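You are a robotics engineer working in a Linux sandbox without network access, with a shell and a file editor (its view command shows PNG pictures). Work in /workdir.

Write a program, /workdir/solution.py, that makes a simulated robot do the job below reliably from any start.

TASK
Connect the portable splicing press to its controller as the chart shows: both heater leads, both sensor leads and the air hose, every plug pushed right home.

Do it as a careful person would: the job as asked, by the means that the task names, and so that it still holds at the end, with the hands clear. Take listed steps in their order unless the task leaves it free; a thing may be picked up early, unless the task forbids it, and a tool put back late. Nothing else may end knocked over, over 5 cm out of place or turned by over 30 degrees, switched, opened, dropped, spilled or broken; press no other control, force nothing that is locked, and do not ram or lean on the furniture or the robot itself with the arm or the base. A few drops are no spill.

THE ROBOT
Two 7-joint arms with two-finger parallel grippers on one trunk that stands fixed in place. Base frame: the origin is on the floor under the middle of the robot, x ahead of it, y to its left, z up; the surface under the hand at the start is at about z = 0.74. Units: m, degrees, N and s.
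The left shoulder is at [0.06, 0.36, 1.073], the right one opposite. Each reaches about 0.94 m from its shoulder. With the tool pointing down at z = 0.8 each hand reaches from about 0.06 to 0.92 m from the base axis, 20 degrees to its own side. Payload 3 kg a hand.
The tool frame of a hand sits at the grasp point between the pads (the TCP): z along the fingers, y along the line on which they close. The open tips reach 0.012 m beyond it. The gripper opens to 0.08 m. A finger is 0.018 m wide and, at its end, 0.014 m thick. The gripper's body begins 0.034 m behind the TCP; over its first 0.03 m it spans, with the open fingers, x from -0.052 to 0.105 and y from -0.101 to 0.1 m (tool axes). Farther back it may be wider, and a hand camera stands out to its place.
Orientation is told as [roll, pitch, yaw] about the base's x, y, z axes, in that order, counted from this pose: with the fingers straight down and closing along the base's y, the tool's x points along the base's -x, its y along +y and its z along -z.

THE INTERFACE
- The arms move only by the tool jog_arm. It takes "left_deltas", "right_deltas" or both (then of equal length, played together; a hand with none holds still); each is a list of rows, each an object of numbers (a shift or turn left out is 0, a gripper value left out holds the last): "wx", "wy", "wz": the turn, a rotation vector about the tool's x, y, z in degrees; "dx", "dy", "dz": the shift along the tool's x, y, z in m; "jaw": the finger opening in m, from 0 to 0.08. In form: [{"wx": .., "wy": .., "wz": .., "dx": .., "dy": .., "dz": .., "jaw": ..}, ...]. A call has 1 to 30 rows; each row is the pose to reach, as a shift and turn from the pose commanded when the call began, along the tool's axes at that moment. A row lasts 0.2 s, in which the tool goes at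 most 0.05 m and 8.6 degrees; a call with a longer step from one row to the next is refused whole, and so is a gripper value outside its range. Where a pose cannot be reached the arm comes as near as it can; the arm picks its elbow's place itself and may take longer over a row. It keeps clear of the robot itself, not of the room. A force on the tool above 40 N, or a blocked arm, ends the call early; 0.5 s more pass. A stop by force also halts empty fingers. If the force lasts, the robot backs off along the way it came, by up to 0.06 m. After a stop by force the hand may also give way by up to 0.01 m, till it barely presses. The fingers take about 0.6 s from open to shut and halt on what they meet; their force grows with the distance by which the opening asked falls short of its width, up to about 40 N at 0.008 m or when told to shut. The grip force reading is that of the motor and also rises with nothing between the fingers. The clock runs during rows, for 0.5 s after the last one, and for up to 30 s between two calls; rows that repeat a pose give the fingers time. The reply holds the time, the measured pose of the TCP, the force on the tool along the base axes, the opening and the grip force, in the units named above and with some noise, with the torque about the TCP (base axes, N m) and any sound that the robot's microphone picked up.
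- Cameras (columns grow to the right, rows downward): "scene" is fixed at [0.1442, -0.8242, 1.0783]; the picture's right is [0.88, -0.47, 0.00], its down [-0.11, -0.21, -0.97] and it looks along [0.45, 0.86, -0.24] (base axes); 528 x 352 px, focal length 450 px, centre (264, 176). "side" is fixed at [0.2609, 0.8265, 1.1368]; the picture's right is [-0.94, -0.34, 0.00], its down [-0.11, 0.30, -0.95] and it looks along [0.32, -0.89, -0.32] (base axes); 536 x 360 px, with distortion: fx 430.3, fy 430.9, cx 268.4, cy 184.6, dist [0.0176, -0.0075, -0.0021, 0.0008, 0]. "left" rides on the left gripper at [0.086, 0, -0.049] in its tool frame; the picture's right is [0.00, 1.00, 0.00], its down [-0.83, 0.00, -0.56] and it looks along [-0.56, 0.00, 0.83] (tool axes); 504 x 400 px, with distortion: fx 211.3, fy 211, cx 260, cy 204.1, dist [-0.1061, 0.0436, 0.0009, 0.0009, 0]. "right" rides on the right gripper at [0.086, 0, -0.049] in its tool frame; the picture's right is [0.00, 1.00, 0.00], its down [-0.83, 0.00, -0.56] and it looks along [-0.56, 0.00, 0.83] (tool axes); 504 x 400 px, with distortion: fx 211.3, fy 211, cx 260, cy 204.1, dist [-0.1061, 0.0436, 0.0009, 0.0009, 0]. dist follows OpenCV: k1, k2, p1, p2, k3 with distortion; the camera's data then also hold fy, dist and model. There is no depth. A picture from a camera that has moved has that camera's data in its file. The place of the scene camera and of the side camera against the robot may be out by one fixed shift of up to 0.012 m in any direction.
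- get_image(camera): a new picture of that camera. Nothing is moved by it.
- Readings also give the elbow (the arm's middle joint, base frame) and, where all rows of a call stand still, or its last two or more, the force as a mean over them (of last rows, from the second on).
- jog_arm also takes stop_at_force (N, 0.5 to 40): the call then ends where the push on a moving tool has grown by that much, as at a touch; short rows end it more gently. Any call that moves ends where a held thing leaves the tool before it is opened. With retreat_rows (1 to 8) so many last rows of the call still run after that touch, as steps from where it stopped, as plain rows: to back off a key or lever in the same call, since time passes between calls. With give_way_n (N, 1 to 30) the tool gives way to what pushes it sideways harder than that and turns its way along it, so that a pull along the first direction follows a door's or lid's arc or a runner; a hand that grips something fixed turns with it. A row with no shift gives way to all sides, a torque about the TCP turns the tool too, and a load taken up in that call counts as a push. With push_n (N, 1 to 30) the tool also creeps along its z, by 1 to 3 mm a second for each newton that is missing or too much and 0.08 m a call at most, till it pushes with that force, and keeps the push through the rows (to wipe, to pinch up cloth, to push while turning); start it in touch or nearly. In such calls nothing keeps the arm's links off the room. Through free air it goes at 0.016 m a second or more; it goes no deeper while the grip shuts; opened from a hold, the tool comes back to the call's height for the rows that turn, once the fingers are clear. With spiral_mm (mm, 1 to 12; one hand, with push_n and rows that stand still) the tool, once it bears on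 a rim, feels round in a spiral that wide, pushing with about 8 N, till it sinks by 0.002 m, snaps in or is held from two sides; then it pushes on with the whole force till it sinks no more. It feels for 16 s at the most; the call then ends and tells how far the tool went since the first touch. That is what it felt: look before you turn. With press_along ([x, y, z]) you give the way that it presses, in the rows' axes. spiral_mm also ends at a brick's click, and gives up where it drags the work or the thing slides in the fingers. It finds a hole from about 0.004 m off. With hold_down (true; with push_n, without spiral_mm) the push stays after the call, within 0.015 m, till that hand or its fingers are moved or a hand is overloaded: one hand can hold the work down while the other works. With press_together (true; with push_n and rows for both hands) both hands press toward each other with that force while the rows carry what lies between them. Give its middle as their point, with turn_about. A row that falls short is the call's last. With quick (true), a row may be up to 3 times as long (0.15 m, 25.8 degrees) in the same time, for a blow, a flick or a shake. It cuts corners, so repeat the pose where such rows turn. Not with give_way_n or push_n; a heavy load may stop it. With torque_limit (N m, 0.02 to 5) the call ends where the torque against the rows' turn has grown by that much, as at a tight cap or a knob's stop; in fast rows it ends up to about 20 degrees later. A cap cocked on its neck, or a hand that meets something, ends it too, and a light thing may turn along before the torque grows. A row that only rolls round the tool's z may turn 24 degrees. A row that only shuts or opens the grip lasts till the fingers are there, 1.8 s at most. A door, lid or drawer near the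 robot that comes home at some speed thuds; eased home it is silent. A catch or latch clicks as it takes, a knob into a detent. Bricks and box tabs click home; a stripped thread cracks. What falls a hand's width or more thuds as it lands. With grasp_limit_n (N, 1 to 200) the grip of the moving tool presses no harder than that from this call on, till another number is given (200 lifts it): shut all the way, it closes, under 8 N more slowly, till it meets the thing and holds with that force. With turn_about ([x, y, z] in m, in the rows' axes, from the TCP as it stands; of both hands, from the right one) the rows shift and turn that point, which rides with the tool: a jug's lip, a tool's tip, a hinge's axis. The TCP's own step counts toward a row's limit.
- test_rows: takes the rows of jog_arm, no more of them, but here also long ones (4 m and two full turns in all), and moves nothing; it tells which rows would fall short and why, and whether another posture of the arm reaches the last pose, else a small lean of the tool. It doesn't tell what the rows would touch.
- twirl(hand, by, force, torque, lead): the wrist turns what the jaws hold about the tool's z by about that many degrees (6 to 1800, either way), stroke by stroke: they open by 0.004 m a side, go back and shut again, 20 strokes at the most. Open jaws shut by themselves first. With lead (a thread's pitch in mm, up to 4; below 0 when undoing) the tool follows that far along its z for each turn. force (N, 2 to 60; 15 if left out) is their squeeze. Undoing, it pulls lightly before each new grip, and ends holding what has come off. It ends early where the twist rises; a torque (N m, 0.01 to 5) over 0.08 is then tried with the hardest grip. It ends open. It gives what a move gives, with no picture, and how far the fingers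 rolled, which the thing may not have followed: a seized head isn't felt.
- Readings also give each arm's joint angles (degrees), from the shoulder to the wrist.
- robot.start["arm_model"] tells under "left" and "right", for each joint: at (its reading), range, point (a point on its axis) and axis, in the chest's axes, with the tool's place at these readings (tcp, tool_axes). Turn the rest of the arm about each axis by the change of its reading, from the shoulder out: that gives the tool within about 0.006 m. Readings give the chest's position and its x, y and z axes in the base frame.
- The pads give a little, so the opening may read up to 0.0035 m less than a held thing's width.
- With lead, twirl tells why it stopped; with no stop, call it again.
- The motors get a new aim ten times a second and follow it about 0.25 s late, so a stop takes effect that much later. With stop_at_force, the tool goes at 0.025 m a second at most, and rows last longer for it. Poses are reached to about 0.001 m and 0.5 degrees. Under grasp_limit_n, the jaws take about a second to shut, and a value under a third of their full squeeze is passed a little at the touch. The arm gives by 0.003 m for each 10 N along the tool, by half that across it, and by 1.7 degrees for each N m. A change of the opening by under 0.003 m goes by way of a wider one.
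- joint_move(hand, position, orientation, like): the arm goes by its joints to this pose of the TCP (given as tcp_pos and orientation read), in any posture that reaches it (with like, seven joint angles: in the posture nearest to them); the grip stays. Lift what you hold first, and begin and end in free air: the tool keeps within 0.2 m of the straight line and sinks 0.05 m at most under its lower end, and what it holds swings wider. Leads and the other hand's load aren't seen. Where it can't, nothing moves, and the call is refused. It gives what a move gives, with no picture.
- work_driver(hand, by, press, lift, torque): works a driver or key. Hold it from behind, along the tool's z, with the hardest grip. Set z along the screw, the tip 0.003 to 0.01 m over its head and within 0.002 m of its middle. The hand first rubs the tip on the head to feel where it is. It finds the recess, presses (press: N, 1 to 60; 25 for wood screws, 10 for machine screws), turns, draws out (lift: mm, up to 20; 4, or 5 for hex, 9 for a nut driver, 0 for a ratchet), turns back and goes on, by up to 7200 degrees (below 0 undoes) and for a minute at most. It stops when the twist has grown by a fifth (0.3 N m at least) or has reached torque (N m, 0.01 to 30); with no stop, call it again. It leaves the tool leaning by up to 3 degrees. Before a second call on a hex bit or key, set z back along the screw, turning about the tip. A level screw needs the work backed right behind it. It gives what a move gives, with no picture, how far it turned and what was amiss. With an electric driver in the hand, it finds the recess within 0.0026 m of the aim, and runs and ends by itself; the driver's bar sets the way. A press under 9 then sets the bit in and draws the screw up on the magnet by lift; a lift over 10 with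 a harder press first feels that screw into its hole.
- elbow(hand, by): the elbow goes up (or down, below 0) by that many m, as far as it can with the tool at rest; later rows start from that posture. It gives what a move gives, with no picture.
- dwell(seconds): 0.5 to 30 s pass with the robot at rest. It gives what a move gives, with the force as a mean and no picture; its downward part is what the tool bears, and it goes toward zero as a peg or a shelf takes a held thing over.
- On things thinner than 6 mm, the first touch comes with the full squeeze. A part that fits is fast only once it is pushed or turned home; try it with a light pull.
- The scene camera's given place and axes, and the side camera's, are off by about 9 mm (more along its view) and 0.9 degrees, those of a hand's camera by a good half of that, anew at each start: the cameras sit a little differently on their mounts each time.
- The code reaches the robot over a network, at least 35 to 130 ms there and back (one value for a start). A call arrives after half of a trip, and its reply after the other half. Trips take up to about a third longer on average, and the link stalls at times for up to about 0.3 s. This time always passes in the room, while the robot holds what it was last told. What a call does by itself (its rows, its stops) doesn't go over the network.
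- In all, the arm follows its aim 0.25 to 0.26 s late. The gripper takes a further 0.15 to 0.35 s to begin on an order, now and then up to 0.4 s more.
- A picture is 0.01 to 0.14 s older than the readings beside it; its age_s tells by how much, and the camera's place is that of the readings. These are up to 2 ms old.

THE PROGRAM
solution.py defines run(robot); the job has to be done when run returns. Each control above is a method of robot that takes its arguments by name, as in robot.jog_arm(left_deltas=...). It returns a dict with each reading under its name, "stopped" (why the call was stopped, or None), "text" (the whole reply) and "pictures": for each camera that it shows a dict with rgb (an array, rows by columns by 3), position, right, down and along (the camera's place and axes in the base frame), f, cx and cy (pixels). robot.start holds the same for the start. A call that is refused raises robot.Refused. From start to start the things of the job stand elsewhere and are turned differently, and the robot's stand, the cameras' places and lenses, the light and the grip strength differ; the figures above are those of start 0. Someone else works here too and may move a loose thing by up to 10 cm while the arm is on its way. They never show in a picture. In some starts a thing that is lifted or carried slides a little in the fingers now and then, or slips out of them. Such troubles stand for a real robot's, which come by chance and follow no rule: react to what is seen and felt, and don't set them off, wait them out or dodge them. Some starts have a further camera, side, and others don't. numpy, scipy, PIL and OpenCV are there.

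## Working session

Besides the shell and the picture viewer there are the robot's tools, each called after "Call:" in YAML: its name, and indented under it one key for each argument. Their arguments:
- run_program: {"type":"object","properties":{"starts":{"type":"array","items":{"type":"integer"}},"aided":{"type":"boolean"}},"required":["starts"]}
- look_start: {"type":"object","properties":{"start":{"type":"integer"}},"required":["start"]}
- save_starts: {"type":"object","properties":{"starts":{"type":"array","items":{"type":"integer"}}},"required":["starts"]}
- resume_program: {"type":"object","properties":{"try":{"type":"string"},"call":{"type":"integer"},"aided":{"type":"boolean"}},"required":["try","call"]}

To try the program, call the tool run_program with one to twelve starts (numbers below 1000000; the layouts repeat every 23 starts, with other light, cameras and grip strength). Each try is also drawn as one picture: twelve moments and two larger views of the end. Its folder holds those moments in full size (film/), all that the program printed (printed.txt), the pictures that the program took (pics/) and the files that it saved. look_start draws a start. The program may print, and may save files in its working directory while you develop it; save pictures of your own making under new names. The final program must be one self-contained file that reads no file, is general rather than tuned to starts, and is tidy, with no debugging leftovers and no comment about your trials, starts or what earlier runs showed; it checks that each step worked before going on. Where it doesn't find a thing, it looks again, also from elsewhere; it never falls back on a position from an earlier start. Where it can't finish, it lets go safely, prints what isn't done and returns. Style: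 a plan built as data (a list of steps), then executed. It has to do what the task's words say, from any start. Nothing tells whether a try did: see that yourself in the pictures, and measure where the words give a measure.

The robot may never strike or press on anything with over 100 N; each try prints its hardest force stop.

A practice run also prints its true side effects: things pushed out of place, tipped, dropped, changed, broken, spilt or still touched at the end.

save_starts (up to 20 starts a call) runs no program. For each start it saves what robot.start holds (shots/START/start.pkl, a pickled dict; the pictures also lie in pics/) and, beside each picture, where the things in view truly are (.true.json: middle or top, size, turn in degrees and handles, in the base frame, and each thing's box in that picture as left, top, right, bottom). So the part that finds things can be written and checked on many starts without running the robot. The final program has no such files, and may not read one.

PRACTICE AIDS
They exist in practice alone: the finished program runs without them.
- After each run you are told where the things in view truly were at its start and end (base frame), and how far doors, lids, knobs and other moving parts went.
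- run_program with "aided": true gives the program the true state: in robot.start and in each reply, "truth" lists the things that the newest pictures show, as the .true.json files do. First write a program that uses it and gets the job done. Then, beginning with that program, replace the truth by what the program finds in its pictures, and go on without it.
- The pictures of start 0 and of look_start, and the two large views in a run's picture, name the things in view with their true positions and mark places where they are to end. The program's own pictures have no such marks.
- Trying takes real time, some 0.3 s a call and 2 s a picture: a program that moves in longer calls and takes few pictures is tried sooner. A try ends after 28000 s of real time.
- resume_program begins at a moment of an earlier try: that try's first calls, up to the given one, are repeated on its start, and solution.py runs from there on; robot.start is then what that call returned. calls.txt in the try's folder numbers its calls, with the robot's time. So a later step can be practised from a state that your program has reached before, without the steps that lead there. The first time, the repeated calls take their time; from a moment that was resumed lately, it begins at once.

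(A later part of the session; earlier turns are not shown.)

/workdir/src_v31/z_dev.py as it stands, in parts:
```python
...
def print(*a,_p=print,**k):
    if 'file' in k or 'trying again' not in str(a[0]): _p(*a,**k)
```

Call:
run_program:
  starts: [150,151,152,153,154,155,156,157,158,159,160,161]
  aided: false

```text
start 150: the program ran to its end; ended at 1172 s after 548 calls; force stops 0; side effects: none; picture: runs/032_start150/film.png
truly, at the start (base frame, m): red heater lead middle [0.612, 0.122, 0.744]; red heater plug middle [0.616, 0.418, 0.75], turned 179.0 degrees; red heater plug middle [0.607, -0.175, 0.75], turned 179.0 degrees; black heater lead middle [0.446, 0.059, 0.744]; black heater plug middle [0.451, 0.355, 0.75], turned -1.0 degrees; black heater plug middle [0.44, -0.237, 0.75], turned 179.0 degrees; blue air hose middle [0.512, -0.082, 0.745]; blue air plug middle [0.567, 0.207, 0.748], turned 175.0 degrees; blue air plug middle [0.448, -0.369, 0.748], turned -11.0 degrees; green sensor lead middle [0.536, 0.052, 0.744]; green sensor plug middle [0.505, 0.341, 0.747], turned 3.0 degrees; green sensor plug middle [0.544, -0.238, 0.747], turned -179.0 degrees; yellow sensor lead middle [0.53, -0.032, 0.743]; yellow sensor plug middle [0.478, 0.251, 0.747], turned -169.0 degrees; yellow sensor plug middle [0.583, -0.314, 0.747], turned -1.0 degrees; portable splicing press middle [0.686, 0.168, 0.824], turned -85.0 degrees
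truly, at the end (base frame, m): red heater lead middle [0.577, 0.09, 0.815]; red heater plug middle [0.602, 0.266, 0.84], turned -79.0 degrees; red heater plug middle [0.707, -0.061, 0.818], turned 178.0 degrees; black heater lead middle [0.592, 0.042, 0.828]; black heater plug middle [0.606, 0.216, 0.785], turned -84.0 degrees; black heater plug middle [0.711, -0.113, 0.818], turned 170.0 degrees; blue air hose middle [0.604, 0.0, 0.85]; blue air plug middle [0.614, 0.161, 0.88], turned -56.0 degrees; blue air plug middle [0.716, -0.164, 0.815], turned 135.0 degrees; green sensor lead middle [0.623, -0.04, 0.807]; green sensor plug middle [0.618, 0.107, 0.84], turned 69.0 degrees; green sensor plug middle [0.72, -0.216, 0.815], turned 133.0 degrees; yellow sensor lead middle [0.611, -0.093, 0.793]; yellow sensor plug middle [0.623, 0.057, 0.785], turned 93.0 degrees; yellow sensor plug middle [0.724, -0.268, 0.815], turned 171.0 degrees
the fingers did not get down round the black plug; trying again
the fingers did not get down round the black plug; trying again
the fingers missed the black plug; trying again

start 151: the program ran to its end; ended at 970 s after 438 calls; force stops 0; side effects: none; picture: runs/032_start151/film.png
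truly, at the start (base frame, m): red heater lead middle [0.731, 0.153, 0.746]; red heater plug middle [0.774, 0.447, 0.75], turned -9.0 degrees; red heater plug middle [0.674, -0.138, 0.75], turned 167.0 degrees; black heater lead middle [0.637, 0.106, 0.744]; black heater plug middle [0.659, 0.401, 0.75], turned -4.0 degrees; black heater plug middle [0.615, -0.19, 0.75], turned 176.0 degrees; blue air hose middle [0.724, 0.072, 0.744]; blue air plug middle [0.724, 0.361, 0.748], turned 163.0 degrees; blue air plug middle [0.732, -0.218, 0.748], turned -7.0 degrees; green sensor lead middle [0.555, 0.118, 0.743]; green sensor plug middle [0.571, 0.411, 0.747], turned -3.0 degrees; green sensor plug middle [0.538, -0.175, 0.747], turned 177.0 degrees; yellow sensor lead middle [0.598, -0.012, 0.743]; yellow sensor plug middle [0.621, 0.281, 0.747], turned -4.0 degrees; yellow sensor plug middle [0.575, -0.304, 0.747], turned 176.0 degrees; press controller middle [0.839, -0.162, 0.806], turned -93.0 degrees
truly, at the end (base frame, m): red heater lead middle [0.711, 0.117, 0.819]; red heater plug middle [0.749, 0.299, 0.84], turned -85.0 degrees; red heater plug middle [0.822, -0.057, 0.818], turned 152.0 degrees; black heater lead middle [0.731, 0.065, 0.828]; black heater plug middle [0.751, 0.249, 0.785], turned -85.0 degrees; black heater plug middle [0.82, -0.108, 0.818], turned 163.0 degrees; blue air hose middle [0.732, 0.024, 0.844]; blue air plug middle [0.757, 0.194, 0.88], turned -73.0 degrees; blue air plug middle [0.817, -0.161, 0.815], turned 104.0 degrees; green sensor lead middle [0.736, -0.03, 0.805]; green sensor plug middle [0.76, 0.139, 0.84], turned 91.0 degrees; green sensor plug middle [0.814, -0.212, 0.815], turned 164.0 degrees; yellow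 sensor lead middle [0.722, -0.07, 0.798]; yellow sensor plug middle [0.763, 0.089, 0.785], turned -88.0 degrees; yellow sensor plug middle [0.812, -0.264, 0.815], turned 162.0 degrees

start 152: the program ran to its end; ended at 919 s after 433 calls; force stops 0; side effects: none; picture: runs/032_start152/film.png
truly, at the start (base frame, m): red heater lead middle [0.519, 0.163, 0.745]; red heater plug middle [0.517, 0.46, 0.75], turned -179.0 degrees; red heater plug middle [0.524, -0.133, 0.75], turned 2.0 degrees; black heater lead middle [0.449, 0.115, 0.745]; black heater plug middle [0.439, 0.411, 0.75], turned 1.0 degrees; black heater plug middle [0.454, -0.181, 0.75], turned -179.0 degrees; blue air hose middle [0.499, -0.015, 0.747]; blue air plug middle [0.582, 0.264, 0.748], turned 158.0 degrees; blue air plug middle [0.453, -0.304, 0.748], turned -10.0 degrees; green sensor lead middle [0.393, 0.143, 0.743]; green sensor plug middle [0.393, 0.436, 0.747], turned 0.0 degrees; green sensor plug middle [0.393, -0.151, 0.747], turned 180.0 degrees; yellow sensor lead middle [0.534, -0.026, 0.743]; yellow sensor plug middle [0.495, 0.262, 0.747], turned -4.0 degrees; yellow sensor plug middle [0.582, -0.314, 0.747], turned -172.0 degrees; portable splicing press middle [0.719, 0.281, 0.824], turned -87.0 degrees
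truly, at the end (base frame, m): red heater lead middle [0.581, 0.223, 0.804]; red heater plug middle [0.638, 0.382, 0.839], turned 64.0 degrees; red heater plug middle [0.671, 0.066, 0.818], turned 151.0 degrees; black heater lead middle [0.584, 0.177, 0.815]; black heater plug middle [0.641, 0.332, 0.785], turned 92.0 degrees; black heater plug middle [0.671, 0.014, 0.818], turned -164.0 degrees; blue air hose middle [0.594, 0.136, 0.838]; blue air plug middle [0.646, 0.277, 0.88], turned 89.0 degrees; blue air plug middle [0.671, -0.038, 0.815], turned 153.0 degrees; green sensor lead middle [0.583, 0.068, 0.797]; green sensor plug middle [0.649, 0.223, 0.84], turned -85.0 degrees; green sensor plug middle [0.672, -0.09, 0.815], turned 164.0 degrees; yellow sensor lead middle [0.597, 0.03, 0.798]; yellow sensor plug middle [0.652, 0.173, 0.785], turned 90.0 degrees; yellow sensor plug middle [0.671, -0.142, 0.815], turned -124.0 degrees

start 153: the program ran to its end; ended at 1158 s after 574 calls; force stops 0; side effects: none; picture: runs/032_start153/film.png
truly, at the start (base frame, m): red heater lead middle [0.583, 0.105, 0.744]; red heater plug middle [0.592, 0.402, 0.75], turned -2.0 degrees; red heater plug middle [0.574, -0.191, 0.75], turned 178.0 degrees; black heater lead middle [0.505, 0.117, 0.745]; black heater plug middle [0.515, 0.413, 0.75], turned 179.0 degrees; black heater plug middle [0.512, -0.18, 0.75], turned 3.0 degrees; blue air hose middle [0.676, -0.037, 0.744]; blue air plug middle [0.614, 0.25, 0.748], turned -168.0 degrees; blue air plug middle [0.736, -0.324, 0.75], turned 75.0 degrees; green sensor lead middle [0.532, -0.069, 0.743]; green sensor plug middle [0.519, 0.222, 0.747], turned -6.0 degrees; green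 sensor plug middle [0.548, -0.36, 0.747], turned -177.0 degrees; yellow sensor lead middle [0.54, 0.024, 0.744]; yellow sensor plug middle [0.539, 0.316, 0.747], turned -178.0 degrees; yellow sensor plug middle [0.53, -0.267, 0.747], turned -3.0 degrees; portable splicing press middle [0.757, 0.221, 0.824], turned -88.0 degrees
truly, at the end (base frame, m): red heater lead middle [0.624, 0.142, 0.815]; red heater plug middle [0.677, 0.322, 0.84], turned -84.0 degrees; red heater plug middle [0.734, -0.03, 0.818], turned 175.0 degrees; black heater lead middle [0.649, 0.093, 0.837]; black heater plug middle [0.679, 0.273, 0.785], turned -84.0 degrees; black heater plug middle [0.731, -0.082, 0.818], turned -170.0 degrees; blue air hose middle [0.647, 0.062, 0.833]; blue air plug middle [0.684, 0.218, 0.88], turned 92.0 degrees; blue air plug middle [0.726, -0.133, 0.815], turned -154.0 degrees; green sensor lead middle [0.654, -0.019, 0.806]; green sensor plug middle [0.687, 0.163, 0.84], turned -86.0 degrees; green sensor plug middle [0.723, -0.186, 0.815], turned 132.0 degrees; yellow sensor lead middle [0.669, -0.062, 0.825]; yellow sensor plug middle [0.688, 0.113, 0.785], turned 94.0 degrees; yellow sensor plug middle [0.719, -0.238, 0.815], turned -157.0 degrees

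start 154: the program ran to its end; ended at 1105 s after 515 calls; force stops 0; side effects: none; picture: runs/032_start154/film.png
truly, at the start (base frame, m): red heater lead middle [0.617, 0.055, 0.747]; red heater plug middle [0.627, 0.351, 0.75], turned -2.0 degrees; red heater plug middle [0.569, -0.235, 0.75], turned 162.0 degrees; black heater lead middle [0.595, -0.074, 0.745]; black heater plug middle [0.547, 0.219, 0.75], turned -171.0 degrees; black heater plug middle [0.64, -0.367, 0.75], turned 6.0 degrees; blue air hose middle [0.73, -0.123, 0.744]; blue air plug middle [0.669, 0.164, 0.748], turned -168.0 degrees; blue air plug middle [0.791, -0.41, 0.748], turned -168.0 degrees; green sensor lead middle [0.481, 0.039, 0.743]; green sensor plug middle [0.48, 0.332, 0.747], turned 0.0 degrees; green sensor plug middle [0.482, -0.255, 0.747], turned -180.0 degrees; yellow sensor lead middle [0.589, -0.074, 0.743]; yellow sensor plug middle [0.584, 0.219, 0.747], turned 1.0 degrees; yellow sensor plug middle [0.593, -0.368, 0.747], turned -179.0 degrees; portable splicing press middle [0.818, 0.196, 0.824], turned -78.0 degrees
truly, at the end (base frame, m): red heater lead middle [0.693, 0.117, 0.805]; red heater plug middle [0.722, 0.283, 0.839], turned -64.0 degrees; red heater plug middle [0.812, -0.021, 0.818], turned 175.0 degrees; black heater lead middle [0.727, 0.071, 0.825]; black heater plug middle [0.732, 0.234, 0.785], turned 101.0 degrees; black heater plug middle [0.804, -0.073, 0.818], turned 174.0 degrees; blue air hose middle [0.717, 0.044, 0.823]; blue air plug middle [0.747, 0.181, 0.88], turned -74.0 degrees; blue air plug middle [0.796, -0.124, 0.815], turned 66.0 degrees; green sensor lead middle [0.717, -0.019,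 0.804]; green sensor plug middle [0.758, 0.128, 0.84], turned -75.0 degrees; green sensor plug middle [0.788, -0.176, 0.815], turned 158.0 degrees; yellow sensor lead middle [0.7, -0.036, 0.794]; yellow sensor plug middle [0.769, 0.079, 0.785], turned -61.0 degrees; yellow sensor plug middle [0.779, -0.227, 0.815], turned -148.0 degrees
the fingers missed the yellow plug; trying again
the fingers missed the blue plug; trying again

start 155: the program ran to its end; ended at 796 s after 371 calls; force stops 0; side effects: none; picture: runs/032_start155/film.png
truly, at the start (base frame, m): red heater lead middle [0.657, 0.151, 0.747]; red heater plug middle [0.734, 0.432, 0.75], turned -6.0 degrees; red heater plug middle [0.491, -0.082, 0.75], turned 135.0 degrees; black heater lead middle [0.545, 0.04, 0.744]; black heater plug middle [0.548, 0.336, 0.75], turned -1.0 degrees; black heater plug middle [0.542, -0.257, 0.75], turned 180.0 degrees; blue air hose middle [0.648, -0.002, 0.744]; blue air plug middle [0.65, 0.292, 0.748], turned 179.0 degrees; blue air plug middle [0.645, -0.295, 0.748], turned 175.0 degrees; green sensor lead middle [0.516, -0.036, 0.743]; green sensor plug middle [0.528, 0.257, 0.747], turned -2.0 degrees; green sensor plug middle [0.504, -0.33, 0.747], turned 177.0 degrees; yellow sensor lead middle [0.594, 0.04, 0.743]; yellow sensor plug middle [0.592, 0.333, 0.747], turned 0.0 degrees; yellow sensor plug middle [0.595, -0.254, 0.747], turned -180.0 degrees; portable splicing press middle [0.81, 0.203, 0.824], turned -77.0 degrees
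truly, at the end (base frame, m): red heater lead middle [0.685, 0.126, 0.816]; red heater plug middle [0.712, 0.288, 0.839], turned -69.0 degrees; red heater plug middle [0.796, -0.018, 0.818], turned 138.0 degrees; black heater lead middle [0.697, 0.073, 0.831]; black heater plug middle [0.724, 0.24, 0.785], turned -75.0 degrees; black heater plug middle [0.796, -0.071, 0.818], turned 176.0 degrees; blue air hose middle [0.699, 0.039, 0.832]; blue air plug middle [0.739, 0.187, 0.879], turned -48.0 degrees; blue air plug middle [0.797, -0.123, 0.815], turned 134.0 degrees; green sensor lead middle [0.704, -0.018, 0.8]; green sensor plug middle [0.752, 0.133, 0.84], turned -71.0 degrees; green sensor plug middle [0.798, -0.175, 0.815], turned 167.0 degrees; yellow sensor lead middle [0.703, -0.04, 0.8]; yellow sensor plug middle [0.763, 0.085, 0.785], turned -74.0 degrees; yellow sensor plug middle [0.799, -0.227, 0.815], turned -163.0 degrees

start 156: the program ran to its end; ended at 1368 s after 673 calls; force stops 0; side effects: none; picture: runs/032_start156/film.png
truly, at the start (base frame, m): red heater lead middle [0.569, 0.048, 0.749]; red heater plug middle [0.629, 0.34, 0.75], turned -17.0 degrees; red heater plug middle [0.515, -0.244, 0.75], turned 170.0 degrees; black heater lead middle [0.496, 0.021, 0.744]; black heater plug middle [0.525, 0.316, 0.75], turned -6.0 degrees; black heater plug middle [0.467, -0.274, 0.75], turned 174.0 degrees; blue air hose middle [0.57, -0.108, 0.746]; blue air plug middle [0.57, 0.183, 0.748], turned 173.0 degrees; blue air plug middle [0.578, -0.399, 0.748], turned -6.0 degrees; green sensor lead middle [0.426, -0.155, 0.743]; green sensor plug middle [0.428, -0.449, 0.747], turned -180.0 degrees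; yellow sensor lead middle [0.564, -0.127, 0.743]; yellow sensor plug middle [0.666, 0.14, 0.747], turned -29.0 degrees; yellow sensor plug middle [0.52, -0.413, 0.747], turned 169.0 degrees; portable splicing press middle [0.739, 0.127, 0.824], turned -92.0 degrees; press controller middle [0.701, -0.224, 0.806], turned -96.0 degrees
truly, at the end (base frame, m): red heater lead middle [0.596, 0.065, 0.827]; red heater plug middle [0.668, 0.235, 0.84], turned -99.0 degrees; red heater plug middle [0.69, -0.118, 0.818], turned -14.0 degrees; black heater lead middle [0.615, 0.012, 0.837]; black heater plug middle [0.666, 0.185, 0.785], turned -89.0 degrees; black heater plug middle [0.685, -0.17, 0.818], turned 167.0 degrees; blue air hose middle [0.623, -0.032, 0.845]; blue air plug middle [0.667, 0.13, 0.879], turned 82.0 degrees; blue air plug middle [0.679, -0.221, 0.815], turned 130.0 degrees; green sensor lead middle [0.605, -0.083, 0.808]; green sensor plug middle [0.665, 0.075, 0.84], turned 79.0 degrees; green sensor plug middle [0.673, -0.273, 0.815], turned 162.0 degrees; yellow sensor lead middle [0.615, -0.145, 0.801]; yellow sensor plug middle [0.663, 0.025, 0.785], turned -92.0 degrees; yellow sensor plug middle [0.668, -0.325, 0.815], turned 142.0 degrees
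the fingers did not get down round the yellow plug; trying again
there is no room to grip the yellow plug; trying again
the fingers did not get down round the yellow plug; trying again
the fingers did not get down round the yellow plug; trying again
the fingers did not get down round the yellow plug; trying again
the fingers did not get down round the yellow plug; trying again
the fingers did not get down round the yellow plug; trying again

start 157: the program ran to its end; ended at 822 s after 386 calls; force stops 0; side effects: none; picture: runs/032_start157/film.png
truly, at the start (base frame, m): red heater lead middle [0.623, 0.072, 0.744]; red heater plug middle [0.606, 0.368, 0.75], turned 3.0 degrees; red heater plug middle [0.639, -0.224, 0.75], turned -177.0 degrees; black heater lead middle [0.542, -0.008, 0.744]; black heater plug middle [0.545, 0.288, 0.75], turned -1.0 degrees; black heater plug middle [0.538, -0.305, 0.75], turned 1.0 degrees; blue air hose middle [0.666, -0.051, 0.744]; blue air plug middle [0.668, 0.243, 0.748], turned 179.0 degrees; blue air plug middle [0.664, -0.344, 0.748], turned 179.0 degrees; green sensor lead middle [0.5, 0.009, 0.743]; green sensor plug middle [0.51, 0.302, 0.747], turned -3.0 degrees; green sensor plug middle [0.488, -0.282, 0.747], turned -176.0 degrees; yellow sensor lead middle [0.506, -0.121, 0.743]; yellow sensor plug middle [0.48, 0.168, 0.747], turned -5.0 degrees; yellow sensor plug middle [0.536, -0.411, 0.747], turned -174.0 degrees; press controller middle [0.802, -0.185, 0.806], turned -101.0 degrees
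truly, at the end (base frame, m): red heater lead middle [0.674, 0.071, 0.817]; red heater plug middle [0.718, 0.237, 0.84], turned -87.0 degrees; red heater plug middle [0.801, -0.078, 0.818], turned 173.0 degrees; black heater lead middle [0.699, 0.021, 0.838]; black heater plug middle [0.719, 0.187, 0.785], turned -84.0 degrees; black heater plug middle [0.791, -0.13, 0.818], turned 179.0 degrees; blue air hose middle [0.699, -0.008, 0.836]; blue air plug middle [0.722, 0.132, 0.879], turned -77.0 degrees; blue air plug middle [0.781, -0.18, 0.815], turned 92.0 degrees; green sensor lead middle [0.697, -0.07, 0.805]; green sensor plug middle [0.723, 0.077, 0.84], turned 75.0 degrees; green sensor plug middle [0.771, -0.232, 0.815], turned 156.0 degrees; yellow sensor lead middle [0.674, -0.106, 0.793]; yellow sensor plug middle [0.723, 0.027, 0.785], turned -91.0 degrees; yellow sensor plug middle [0.761, -0.282, 0.815], turned 155.0 degrees

start 158: the program ran to its end; ended at 1099 s after 506 calls; force stops 0; side effects: none; picture: runs/032_start158/film.png
truly, at the start (base frame, m): red heater lead middle [0.575, 0.107, 0.744]; red heater plug middle [0.57, 0.404, 0.75], turned 1.0 degrees; red heater plug middle [0.58, -0.189, 0.75], turned -179.0 degrees; black heater lead middle [0.495, 0.127, 0.744]; black heater plug middle [0.49, 0.423, 0.75], turned 1.0 degrees; black heater plug middle [0.499, -0.17, 0.75], turned -179.0 degrees; blue air hose middle [0.62, 0.011, 0.745]; blue air plug middle [0.629, 0.303, 0.748], turned 179.0 degrees; blue air plug middle [0.64, -0.282, 0.748], turned 3.0 degrees; green sensor lead middle [0.427, -0.026, 0.743]; green sensor plug middle [0.425, 0.268, 0.747], turned 0.0 degrees; green sensor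 plug middle [0.428, -0.319, 0.747], turned -180.0 degrees; yellow sensor lead middle [0.634, -0.081, 0.743]; yellow sensor plug middle [0.686, 0.207, 0.747], turned -10.0 degrees; yellow sensor plug middle [0.587, -0.368, 0.747], turned -179.0 degrees; portable splicing press middle [0.786, 0.192, 0.824], turned -94.0 degrees
truly, at the end (base frame, m): red heater lead middle [0.642, 0.136, 0.819]; red heater plug middle [0.718, 0.302, 0.84], turned -92.0 degrees; red heater plug middle [0.724, -0.052, 0.818], turned 136.0 degrees; black heater lead middle [0.663, 0.08, 0.818]; black heater plug middle [0.714, 0.252, 0.785], turned -91.0 degrees; black heater plug middle [0.722, -0.104, 0.818], turned 137.0 degrees; blue air hose middle [0.668, 0.032, 0.849]; blue air plug middle [0.713, 0.197, 0.879], turned -86.0 degrees; blue air plug middle [0.719, -0.156, 0.815], turned 111.0 degrees; green sensor lead middle [0.653, -0.019, 0.804]; green sensor plug middle [0.709, 0.142, 0.84], turned -89.0 degrees; green sensor plug middle [0.717, -0.208, 0.815], turned 159.0 degrees; yellow sensor lead middle [0.649, -0.065, 0.792]; yellow sensor plug middle [0.706, 0.093, 0.785], turned 84.0 degrees; yellow sensor plug middle [0.715, -0.26, 0.815], turned -166.0 degrees
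the fingers missed the yellow plug; trying again

start 159: the program ran to its end; ended at 1161 s after 536 calls; force stops 0; side effects: none; picture: runs/032_start159/film.png
truly, at the start (base frame, m): red heater lead middle [0.586, 0.12, 0.746]; red heater plug middle [0.578, 0.416, 0.75], turned 1.0 degrees; red heater plug middle [0.585, -0.176, 0.75], turned -179.0 degrees; black heater lead middle [0.496, 0.123, 0.744]; black heater plug middle [0.503, 0.419, 0.75], turned -1.0 degrees; black heater plug middle [0.489, -0.174, 0.75], turned 179.0 degrees; blue air hose middle [0.652, 0.028, 0.744]; blue air plug middle [0.647, 0.322, 0.748], turned -179.0 degrees; blue air plug middle [0.657, -0.265, 0.748], turned -179.0 degrees; green sensor lead middle [0.438, 0.067, 0.743]; green sensor plug middle [0.442, 0.36, 0.747], turned -1.0 degrees; green sensor plug middle [0.434, -0.227, 0.747], turned 179.0 degrees; yellow sensor lead middle [0.586, 0.126, 0.743]; yellow sensor plug middle [0.625, 0.417, 0.747], turned -7.0 degrees; yellow sensor plug middle [0.549, -0.165, 0.747], turned 173.0 degrees; press controller middle [0.743, -0.076, 0.806], turned -87.0 degrees
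truly, at the end (base frame, m): red heater lead middle [0.637, 0.209, 0.81]; red heater plug middle [0.715, 0.376, 0.84], turned 78.0 degrees; red heater plug middle [0.716, 0.027, 0.818], turned -168.0 degrees; black heater lead middle [0.662, 0.158, 0.831]; black heater plug middle [0.705, 0.327, 0.785], turned -95.0 degrees; black heater plug middle [0.719, -0.025, 0.818], turned 177.0 degrees; blue air hose middle [0.667, 0.121, 0.835]; blue air plug middle [0.697, 0.273, 0.88], turned 80.0 degrees; blue air plug middle [0.721, -0.077, 0.815], turned 139.0 degrees; green sensor lead middle [0.644, 0.064, 0.804]; green sensor plug middle [0.686, 0.219, 0.84], turned 52.0 degrees; green sensor plug middle [0.723, -0.129, 0.815], turned 164.0 degrees; yellow sensor lead middle [0.663, 0.035, 0.825]; yellow sensor plug middle [0.675, 0.17, 0.785], turned 76.0 degrees; yellow sensor plug middle [0.726, -0.181, 0.815], turned 168.0 degrees
the fingers did not get down round the red plug; trying again
the fingers missed the red plug; trying again
the fingers did not get down round the red plug; trying again
the fingers did not get down round the red plug; trying again
the fingers missed the red plug; trying again

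start 160: the program ran to its end; ended at 880 s after 403 calls; force stops 0; side effects: none; picture: runs/032_start160/film.png
truly, at the start (base frame, m): red heater lead middle [0.684, 0.065, 0.745]; red heater plug middle [0.685, 0.361, 0.75], turned -180.0 degrees; red heater plug middle [0.692, -0.231, 0.75], turned 1.0 degrees; black heater lead middle [0.598, 0.01, 0.744]; black heater plug middle [0.598, 0.306, 0.75], turned 0.0 degrees; black heater plug middle [0.597, -0.287, 0.75], turned -180.0 degrees; blue air hose middle [0.762, -0.11, 0.744]; blue air plug middle [0.728, 0.182, 0.748], turned -174.0 degrees; blue air plug middle [0.795, -0.401, 0.748], turned -174.0 degrees; green sensor lead middle [0.561, -0.071, 0.743]; green sensor plug middle [0.54, 0.222, 0.747], turned 4.0 degrees; green sensor plug middle [0.581, -0.363, 0.747], turned -176.0 degrees; yellow sensor lead middle [0.68, 0.016, 0.743]; yellow sensor plug middle [0.72, 0.307, 0.747], turned -6.0 degrees; yellow sensor plug middle [0.644, -0.275, 0.747], turned 172.0 degrees; portable splicing press middle [0.835, 0.151, 0.824], turned -91.0 degrees
truly, at the end (base frame, m): red heater lead middle [0.716, 0.09, 0.838]; red heater plug middle [0.761, 0.257, 0.84], turned 91.0 degrees; red heater plug middle [0.837, -0.072, 0.818], turned -176.0 degrees; black heater lead middle [0.74, 0.039, 0.828]; black heater plug middle [0.76, 0.207, 0.785], turned -85.0 degrees; black heater plug middle [0.841, -0.125, 0.818], turned 175.0 degrees; blue air hose middle [0.747, 0.0, 0.834]; blue air plug middle [0.762, 0.152, 0.88], turned -52.0 degrees; blue air plug middle [0.845, -0.176, 0.815], turned 129.0 degrees; green sensor lead middle [0.744, -0.054, 0.802];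 green sensor plug middle [0.762, 0.097, 0.84], turned -86.0 degrees; green sensor plug middle [0.849, -0.228, 0.815], turned 154.0 degrees; yellow sensor lead middle [0.75, -0.103, 0.793]; yellow sensor plug middle [0.761, 0.047, 0.785], turned 89.0 degrees; yellow sensor plug middle [0.853, -0.28, 0.815], turned -170.0 degrees

start 161: the program ran to its end; ended at 880 s after 423 calls; force stops 0; side effects: none; picture: runs/032_start161/film.png
truly, at the start (base frame, m): red heater lead middle [0.647, 0.095, 0.749]; red heater plug middle [0.655, 0.388, 0.75], turned 7.0 degrees; red heater plug middle [0.579, -0.192, 0.75], turned 163.0 degrees; black heater lead middle [0.499, 0.056, 0.745]; black heater plug middle [0.488, 0.353, 0.75], turned 2.0 degrees; black heater plug middle [0.508, -0.24, 0.75], turned -173.0 degrees; blue air hose middle [0.618, -0.013, 0.744]; blue air plug middle [0.602, 0.276, 0.748], turned -8.0 degrees; blue air plug middle [0.633, -0.302, 0.748], turned -6.0 degrees; green sensor lead middle [0.501, -0.137, 0.743]; green sensor plug middle [0.445, 0.151, 0.747], turned 11.0 degrees; green sensor plug middle [0.557, -0.425, 0.747], turned -169.0 degrees; yellow sensor lead middle [0.588, -0.138, 0.743]; yellow sensor plug middle [0.536, 0.151, 0.747], turned 10.0 degrees; yellow sensor plug middle [0.638, -0.426, 0.747], turned -170.0 degrees; portable splicing press middle [0.74, 0.147, 0.824], turned -100.0 degrees
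truly, at the end (base frame, m): red heater lead middle [0.631, 0.095, 0.812]; red heater plug middle [0.684, 0.263, 0.84], turned -99.0 degrees; red heater plug middle [0.714, -0.091, 0.818], turned 96.0 degrees; black heater lead middle [0.624, 0.038, 0.816]; black heater plug middle [0.675, 0.214, 0.785], turned -99.0 degrees; black heater plug middle [0.716, -0.143, 0.818], turned 154.0 degrees; blue air hose middle [0.631, -0.004, 0.85]; blue air plug middle [0.668, 0.159, 0.88], turned 71.0 degrees; blue air plug middle [0.716, -0.195, 0.815], turned 135.0 degrees; green sensor lead middle [0.628, -0.063, 0.803]; green sensor plug middle [0.659, 0.105, 0.84], turned -97.0 degrees; green sensor plug middle [0.718, -0.247, 0.815], turned 137.0 degrees; yellow sensor lead middle [0.649, -0.129, 0.798]; yellow sensor plug middle [0.65, 0.056, 0.785], turned -101.0 degrees; yellow sensor plug middle [0.719, -0.299, 0.815], turned -108.0 degrees
```

```bash
cd /workdir; cat > seatchk.py <<'EOF'
import numpy as np,sys
# rows: start, then per colour (red, black, blue, green, yellow) press xyz and controller xyz
SP=np.array([(-.017,.105,.1),(-.017,.055,.045),(-.014,0,.14),(-.014,-.055,.1),(-.014,-.105,.045)])
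SC=np.array([(0,.104,.0788),(0,.052,.0788),(0,0,.0758),(0,-.052,.0758),(0,-.104,.0758)])
def fit(P,S):
    a=P[:,:2]-P[:,:2].mean(0); b=S[:,:2]-S[:,:2].mean(0)
    t=np.arctan2((b[:,0]*a[:,1]-b[:,1]*a[:,0]).sum(),(a*b).sum()); R=np.array([[np.cos(t),-np.sin(t)],[np.sin(t),np.cos(t)]])
    return np.abs(a@R-b).max()*1e3, np.abs(P[:,2]-.74-S[:,2]).max()*1e3
for line in open(sys.argv[1]):
    v=line.split(); P=np.array(v[1:],float).reshape(5,2,3)/1e3
    print(v[0],'press off %.1f mm, z %.1f'%fit(P[:,0],SP),'| controller off %.1f mm, depth %.1f'%fit(P[:,1],SC))
EOF
cat > ends032.txt <<'EOF'
150 602 266 840 707 -61 818 606 216 785 711 -113 818 614 161 880 716 -164 815 618 107 840 720 -216 815 623 57 785 724 -268 815
151 749 299 840 822 -57 818 751 249 785 820 -108 818 757 194 880 817 -161 815 760 139 840 814 -212 815 763 89 785 812 -264 815
152 638 382 839 671 66 818 641 332 785 671 14 818 646 277 880 671 -38 815 649 223 840 672 -90 815 652 173 785 671 -142 815
153 677 322 840 734 -30 818 679 273 785 731 -82 818 684 218 880 726 -133 815 687 163 840 723 -186 815 688 113 785 719 -238 815
154 722 283 839 812 -21 818 732 234 785 804 -73 818 747 181 880 796 -124 815 758 128 840 788 -176 815 769 79 785 779 -227 815
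155 712 288 839 796 -18 818 724 240 785 796 -71 818 739 187 879 797 -123 815 752 133 840 798 -175 815 763 85 785 799 -227 815
156 668 235 840 690 -118 818 666 185 785 685 -170 818 667 130 879 679 -221 815 665 75 840 673 -273 815 663 25 785 668 -325 815
157 718 237 840 801 -78 818 719 187 785 791 -130 818 722 132 879 781 -180 815 723 77 840 771 -232 815 723 27 785 761 -282 815
158 718 302 840 724 -52 818 714 252 785 722 -104 818 713 197 879 719 -156 815 709 142 840 717 -208 815 706 93 785 715 -260 815
159 715 376 840 716 27 818 705 327 785 719 -25 818 697 273 880 721 -77 815 686 219 840 723 -129 815 675 170 785 726 -181 815
160 761 257 840 837 -72 818 760 207 785 841 -125 818 762 152 880 845 -176 815 762 97 840 849 -228 815 761 47 785 853 -280 815
161 684 263 840 714 -91 818 675 214 785 716 -143 818 668 159 880 716 -195 815 659 105 840 718 -247 815 650 56 785 719 -299 815
EOF
python seatchk.py ends032.txt; ls runs/032_start156/film | head -20
```

```text
150 press off 0.5 mm, z 0.0 | controller off 0.4 mm, depth 0.8
151 press off 0.3 mm, z 0.0 | controller off 0.6 mm, depth 0.8
152 press off 0.5 mm, z 1.0 | controller off 0.7 mm, depth 0.8
153 press off 0.6 mm, z 0.0 | controller off 0.8 mm, depth 0.8
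154 press off 0.6 mm, z 1.0 | controller off 0.5 mm, depth 0.8
155 press off 0.4 mm, z 1.0 | controller off 0.8 mm, depth 0.8
156 press off 0.1 mm, z 1.0 | controller off 0.4 mm, depth 0.8
157 press off 0.3 mm, z 1.0 | controller off 0.6 mm, depth 0.8
158 press off 0.6 mm, z 1.0 | controller off 0.4 mm, depth 0.8
159 press off 0.4 mm, z 0.0 | controller off 0.4 mm, depth 0.8
160 press off 0.4 mm, z 0.0 | controller off 0.6 mm, depth 0.8
161 press off 0.3 mm, z 0.0 | controller off 0.6 mm, depth 0.8
00_0s.png
01_37s.png
02_77s.png
03_145s.png
04_212s.png
05_310s.png
06_447s.png
07_630s.png
08_820s.png
09_1026s.png
10_1202s.png
11_1368s.png
```

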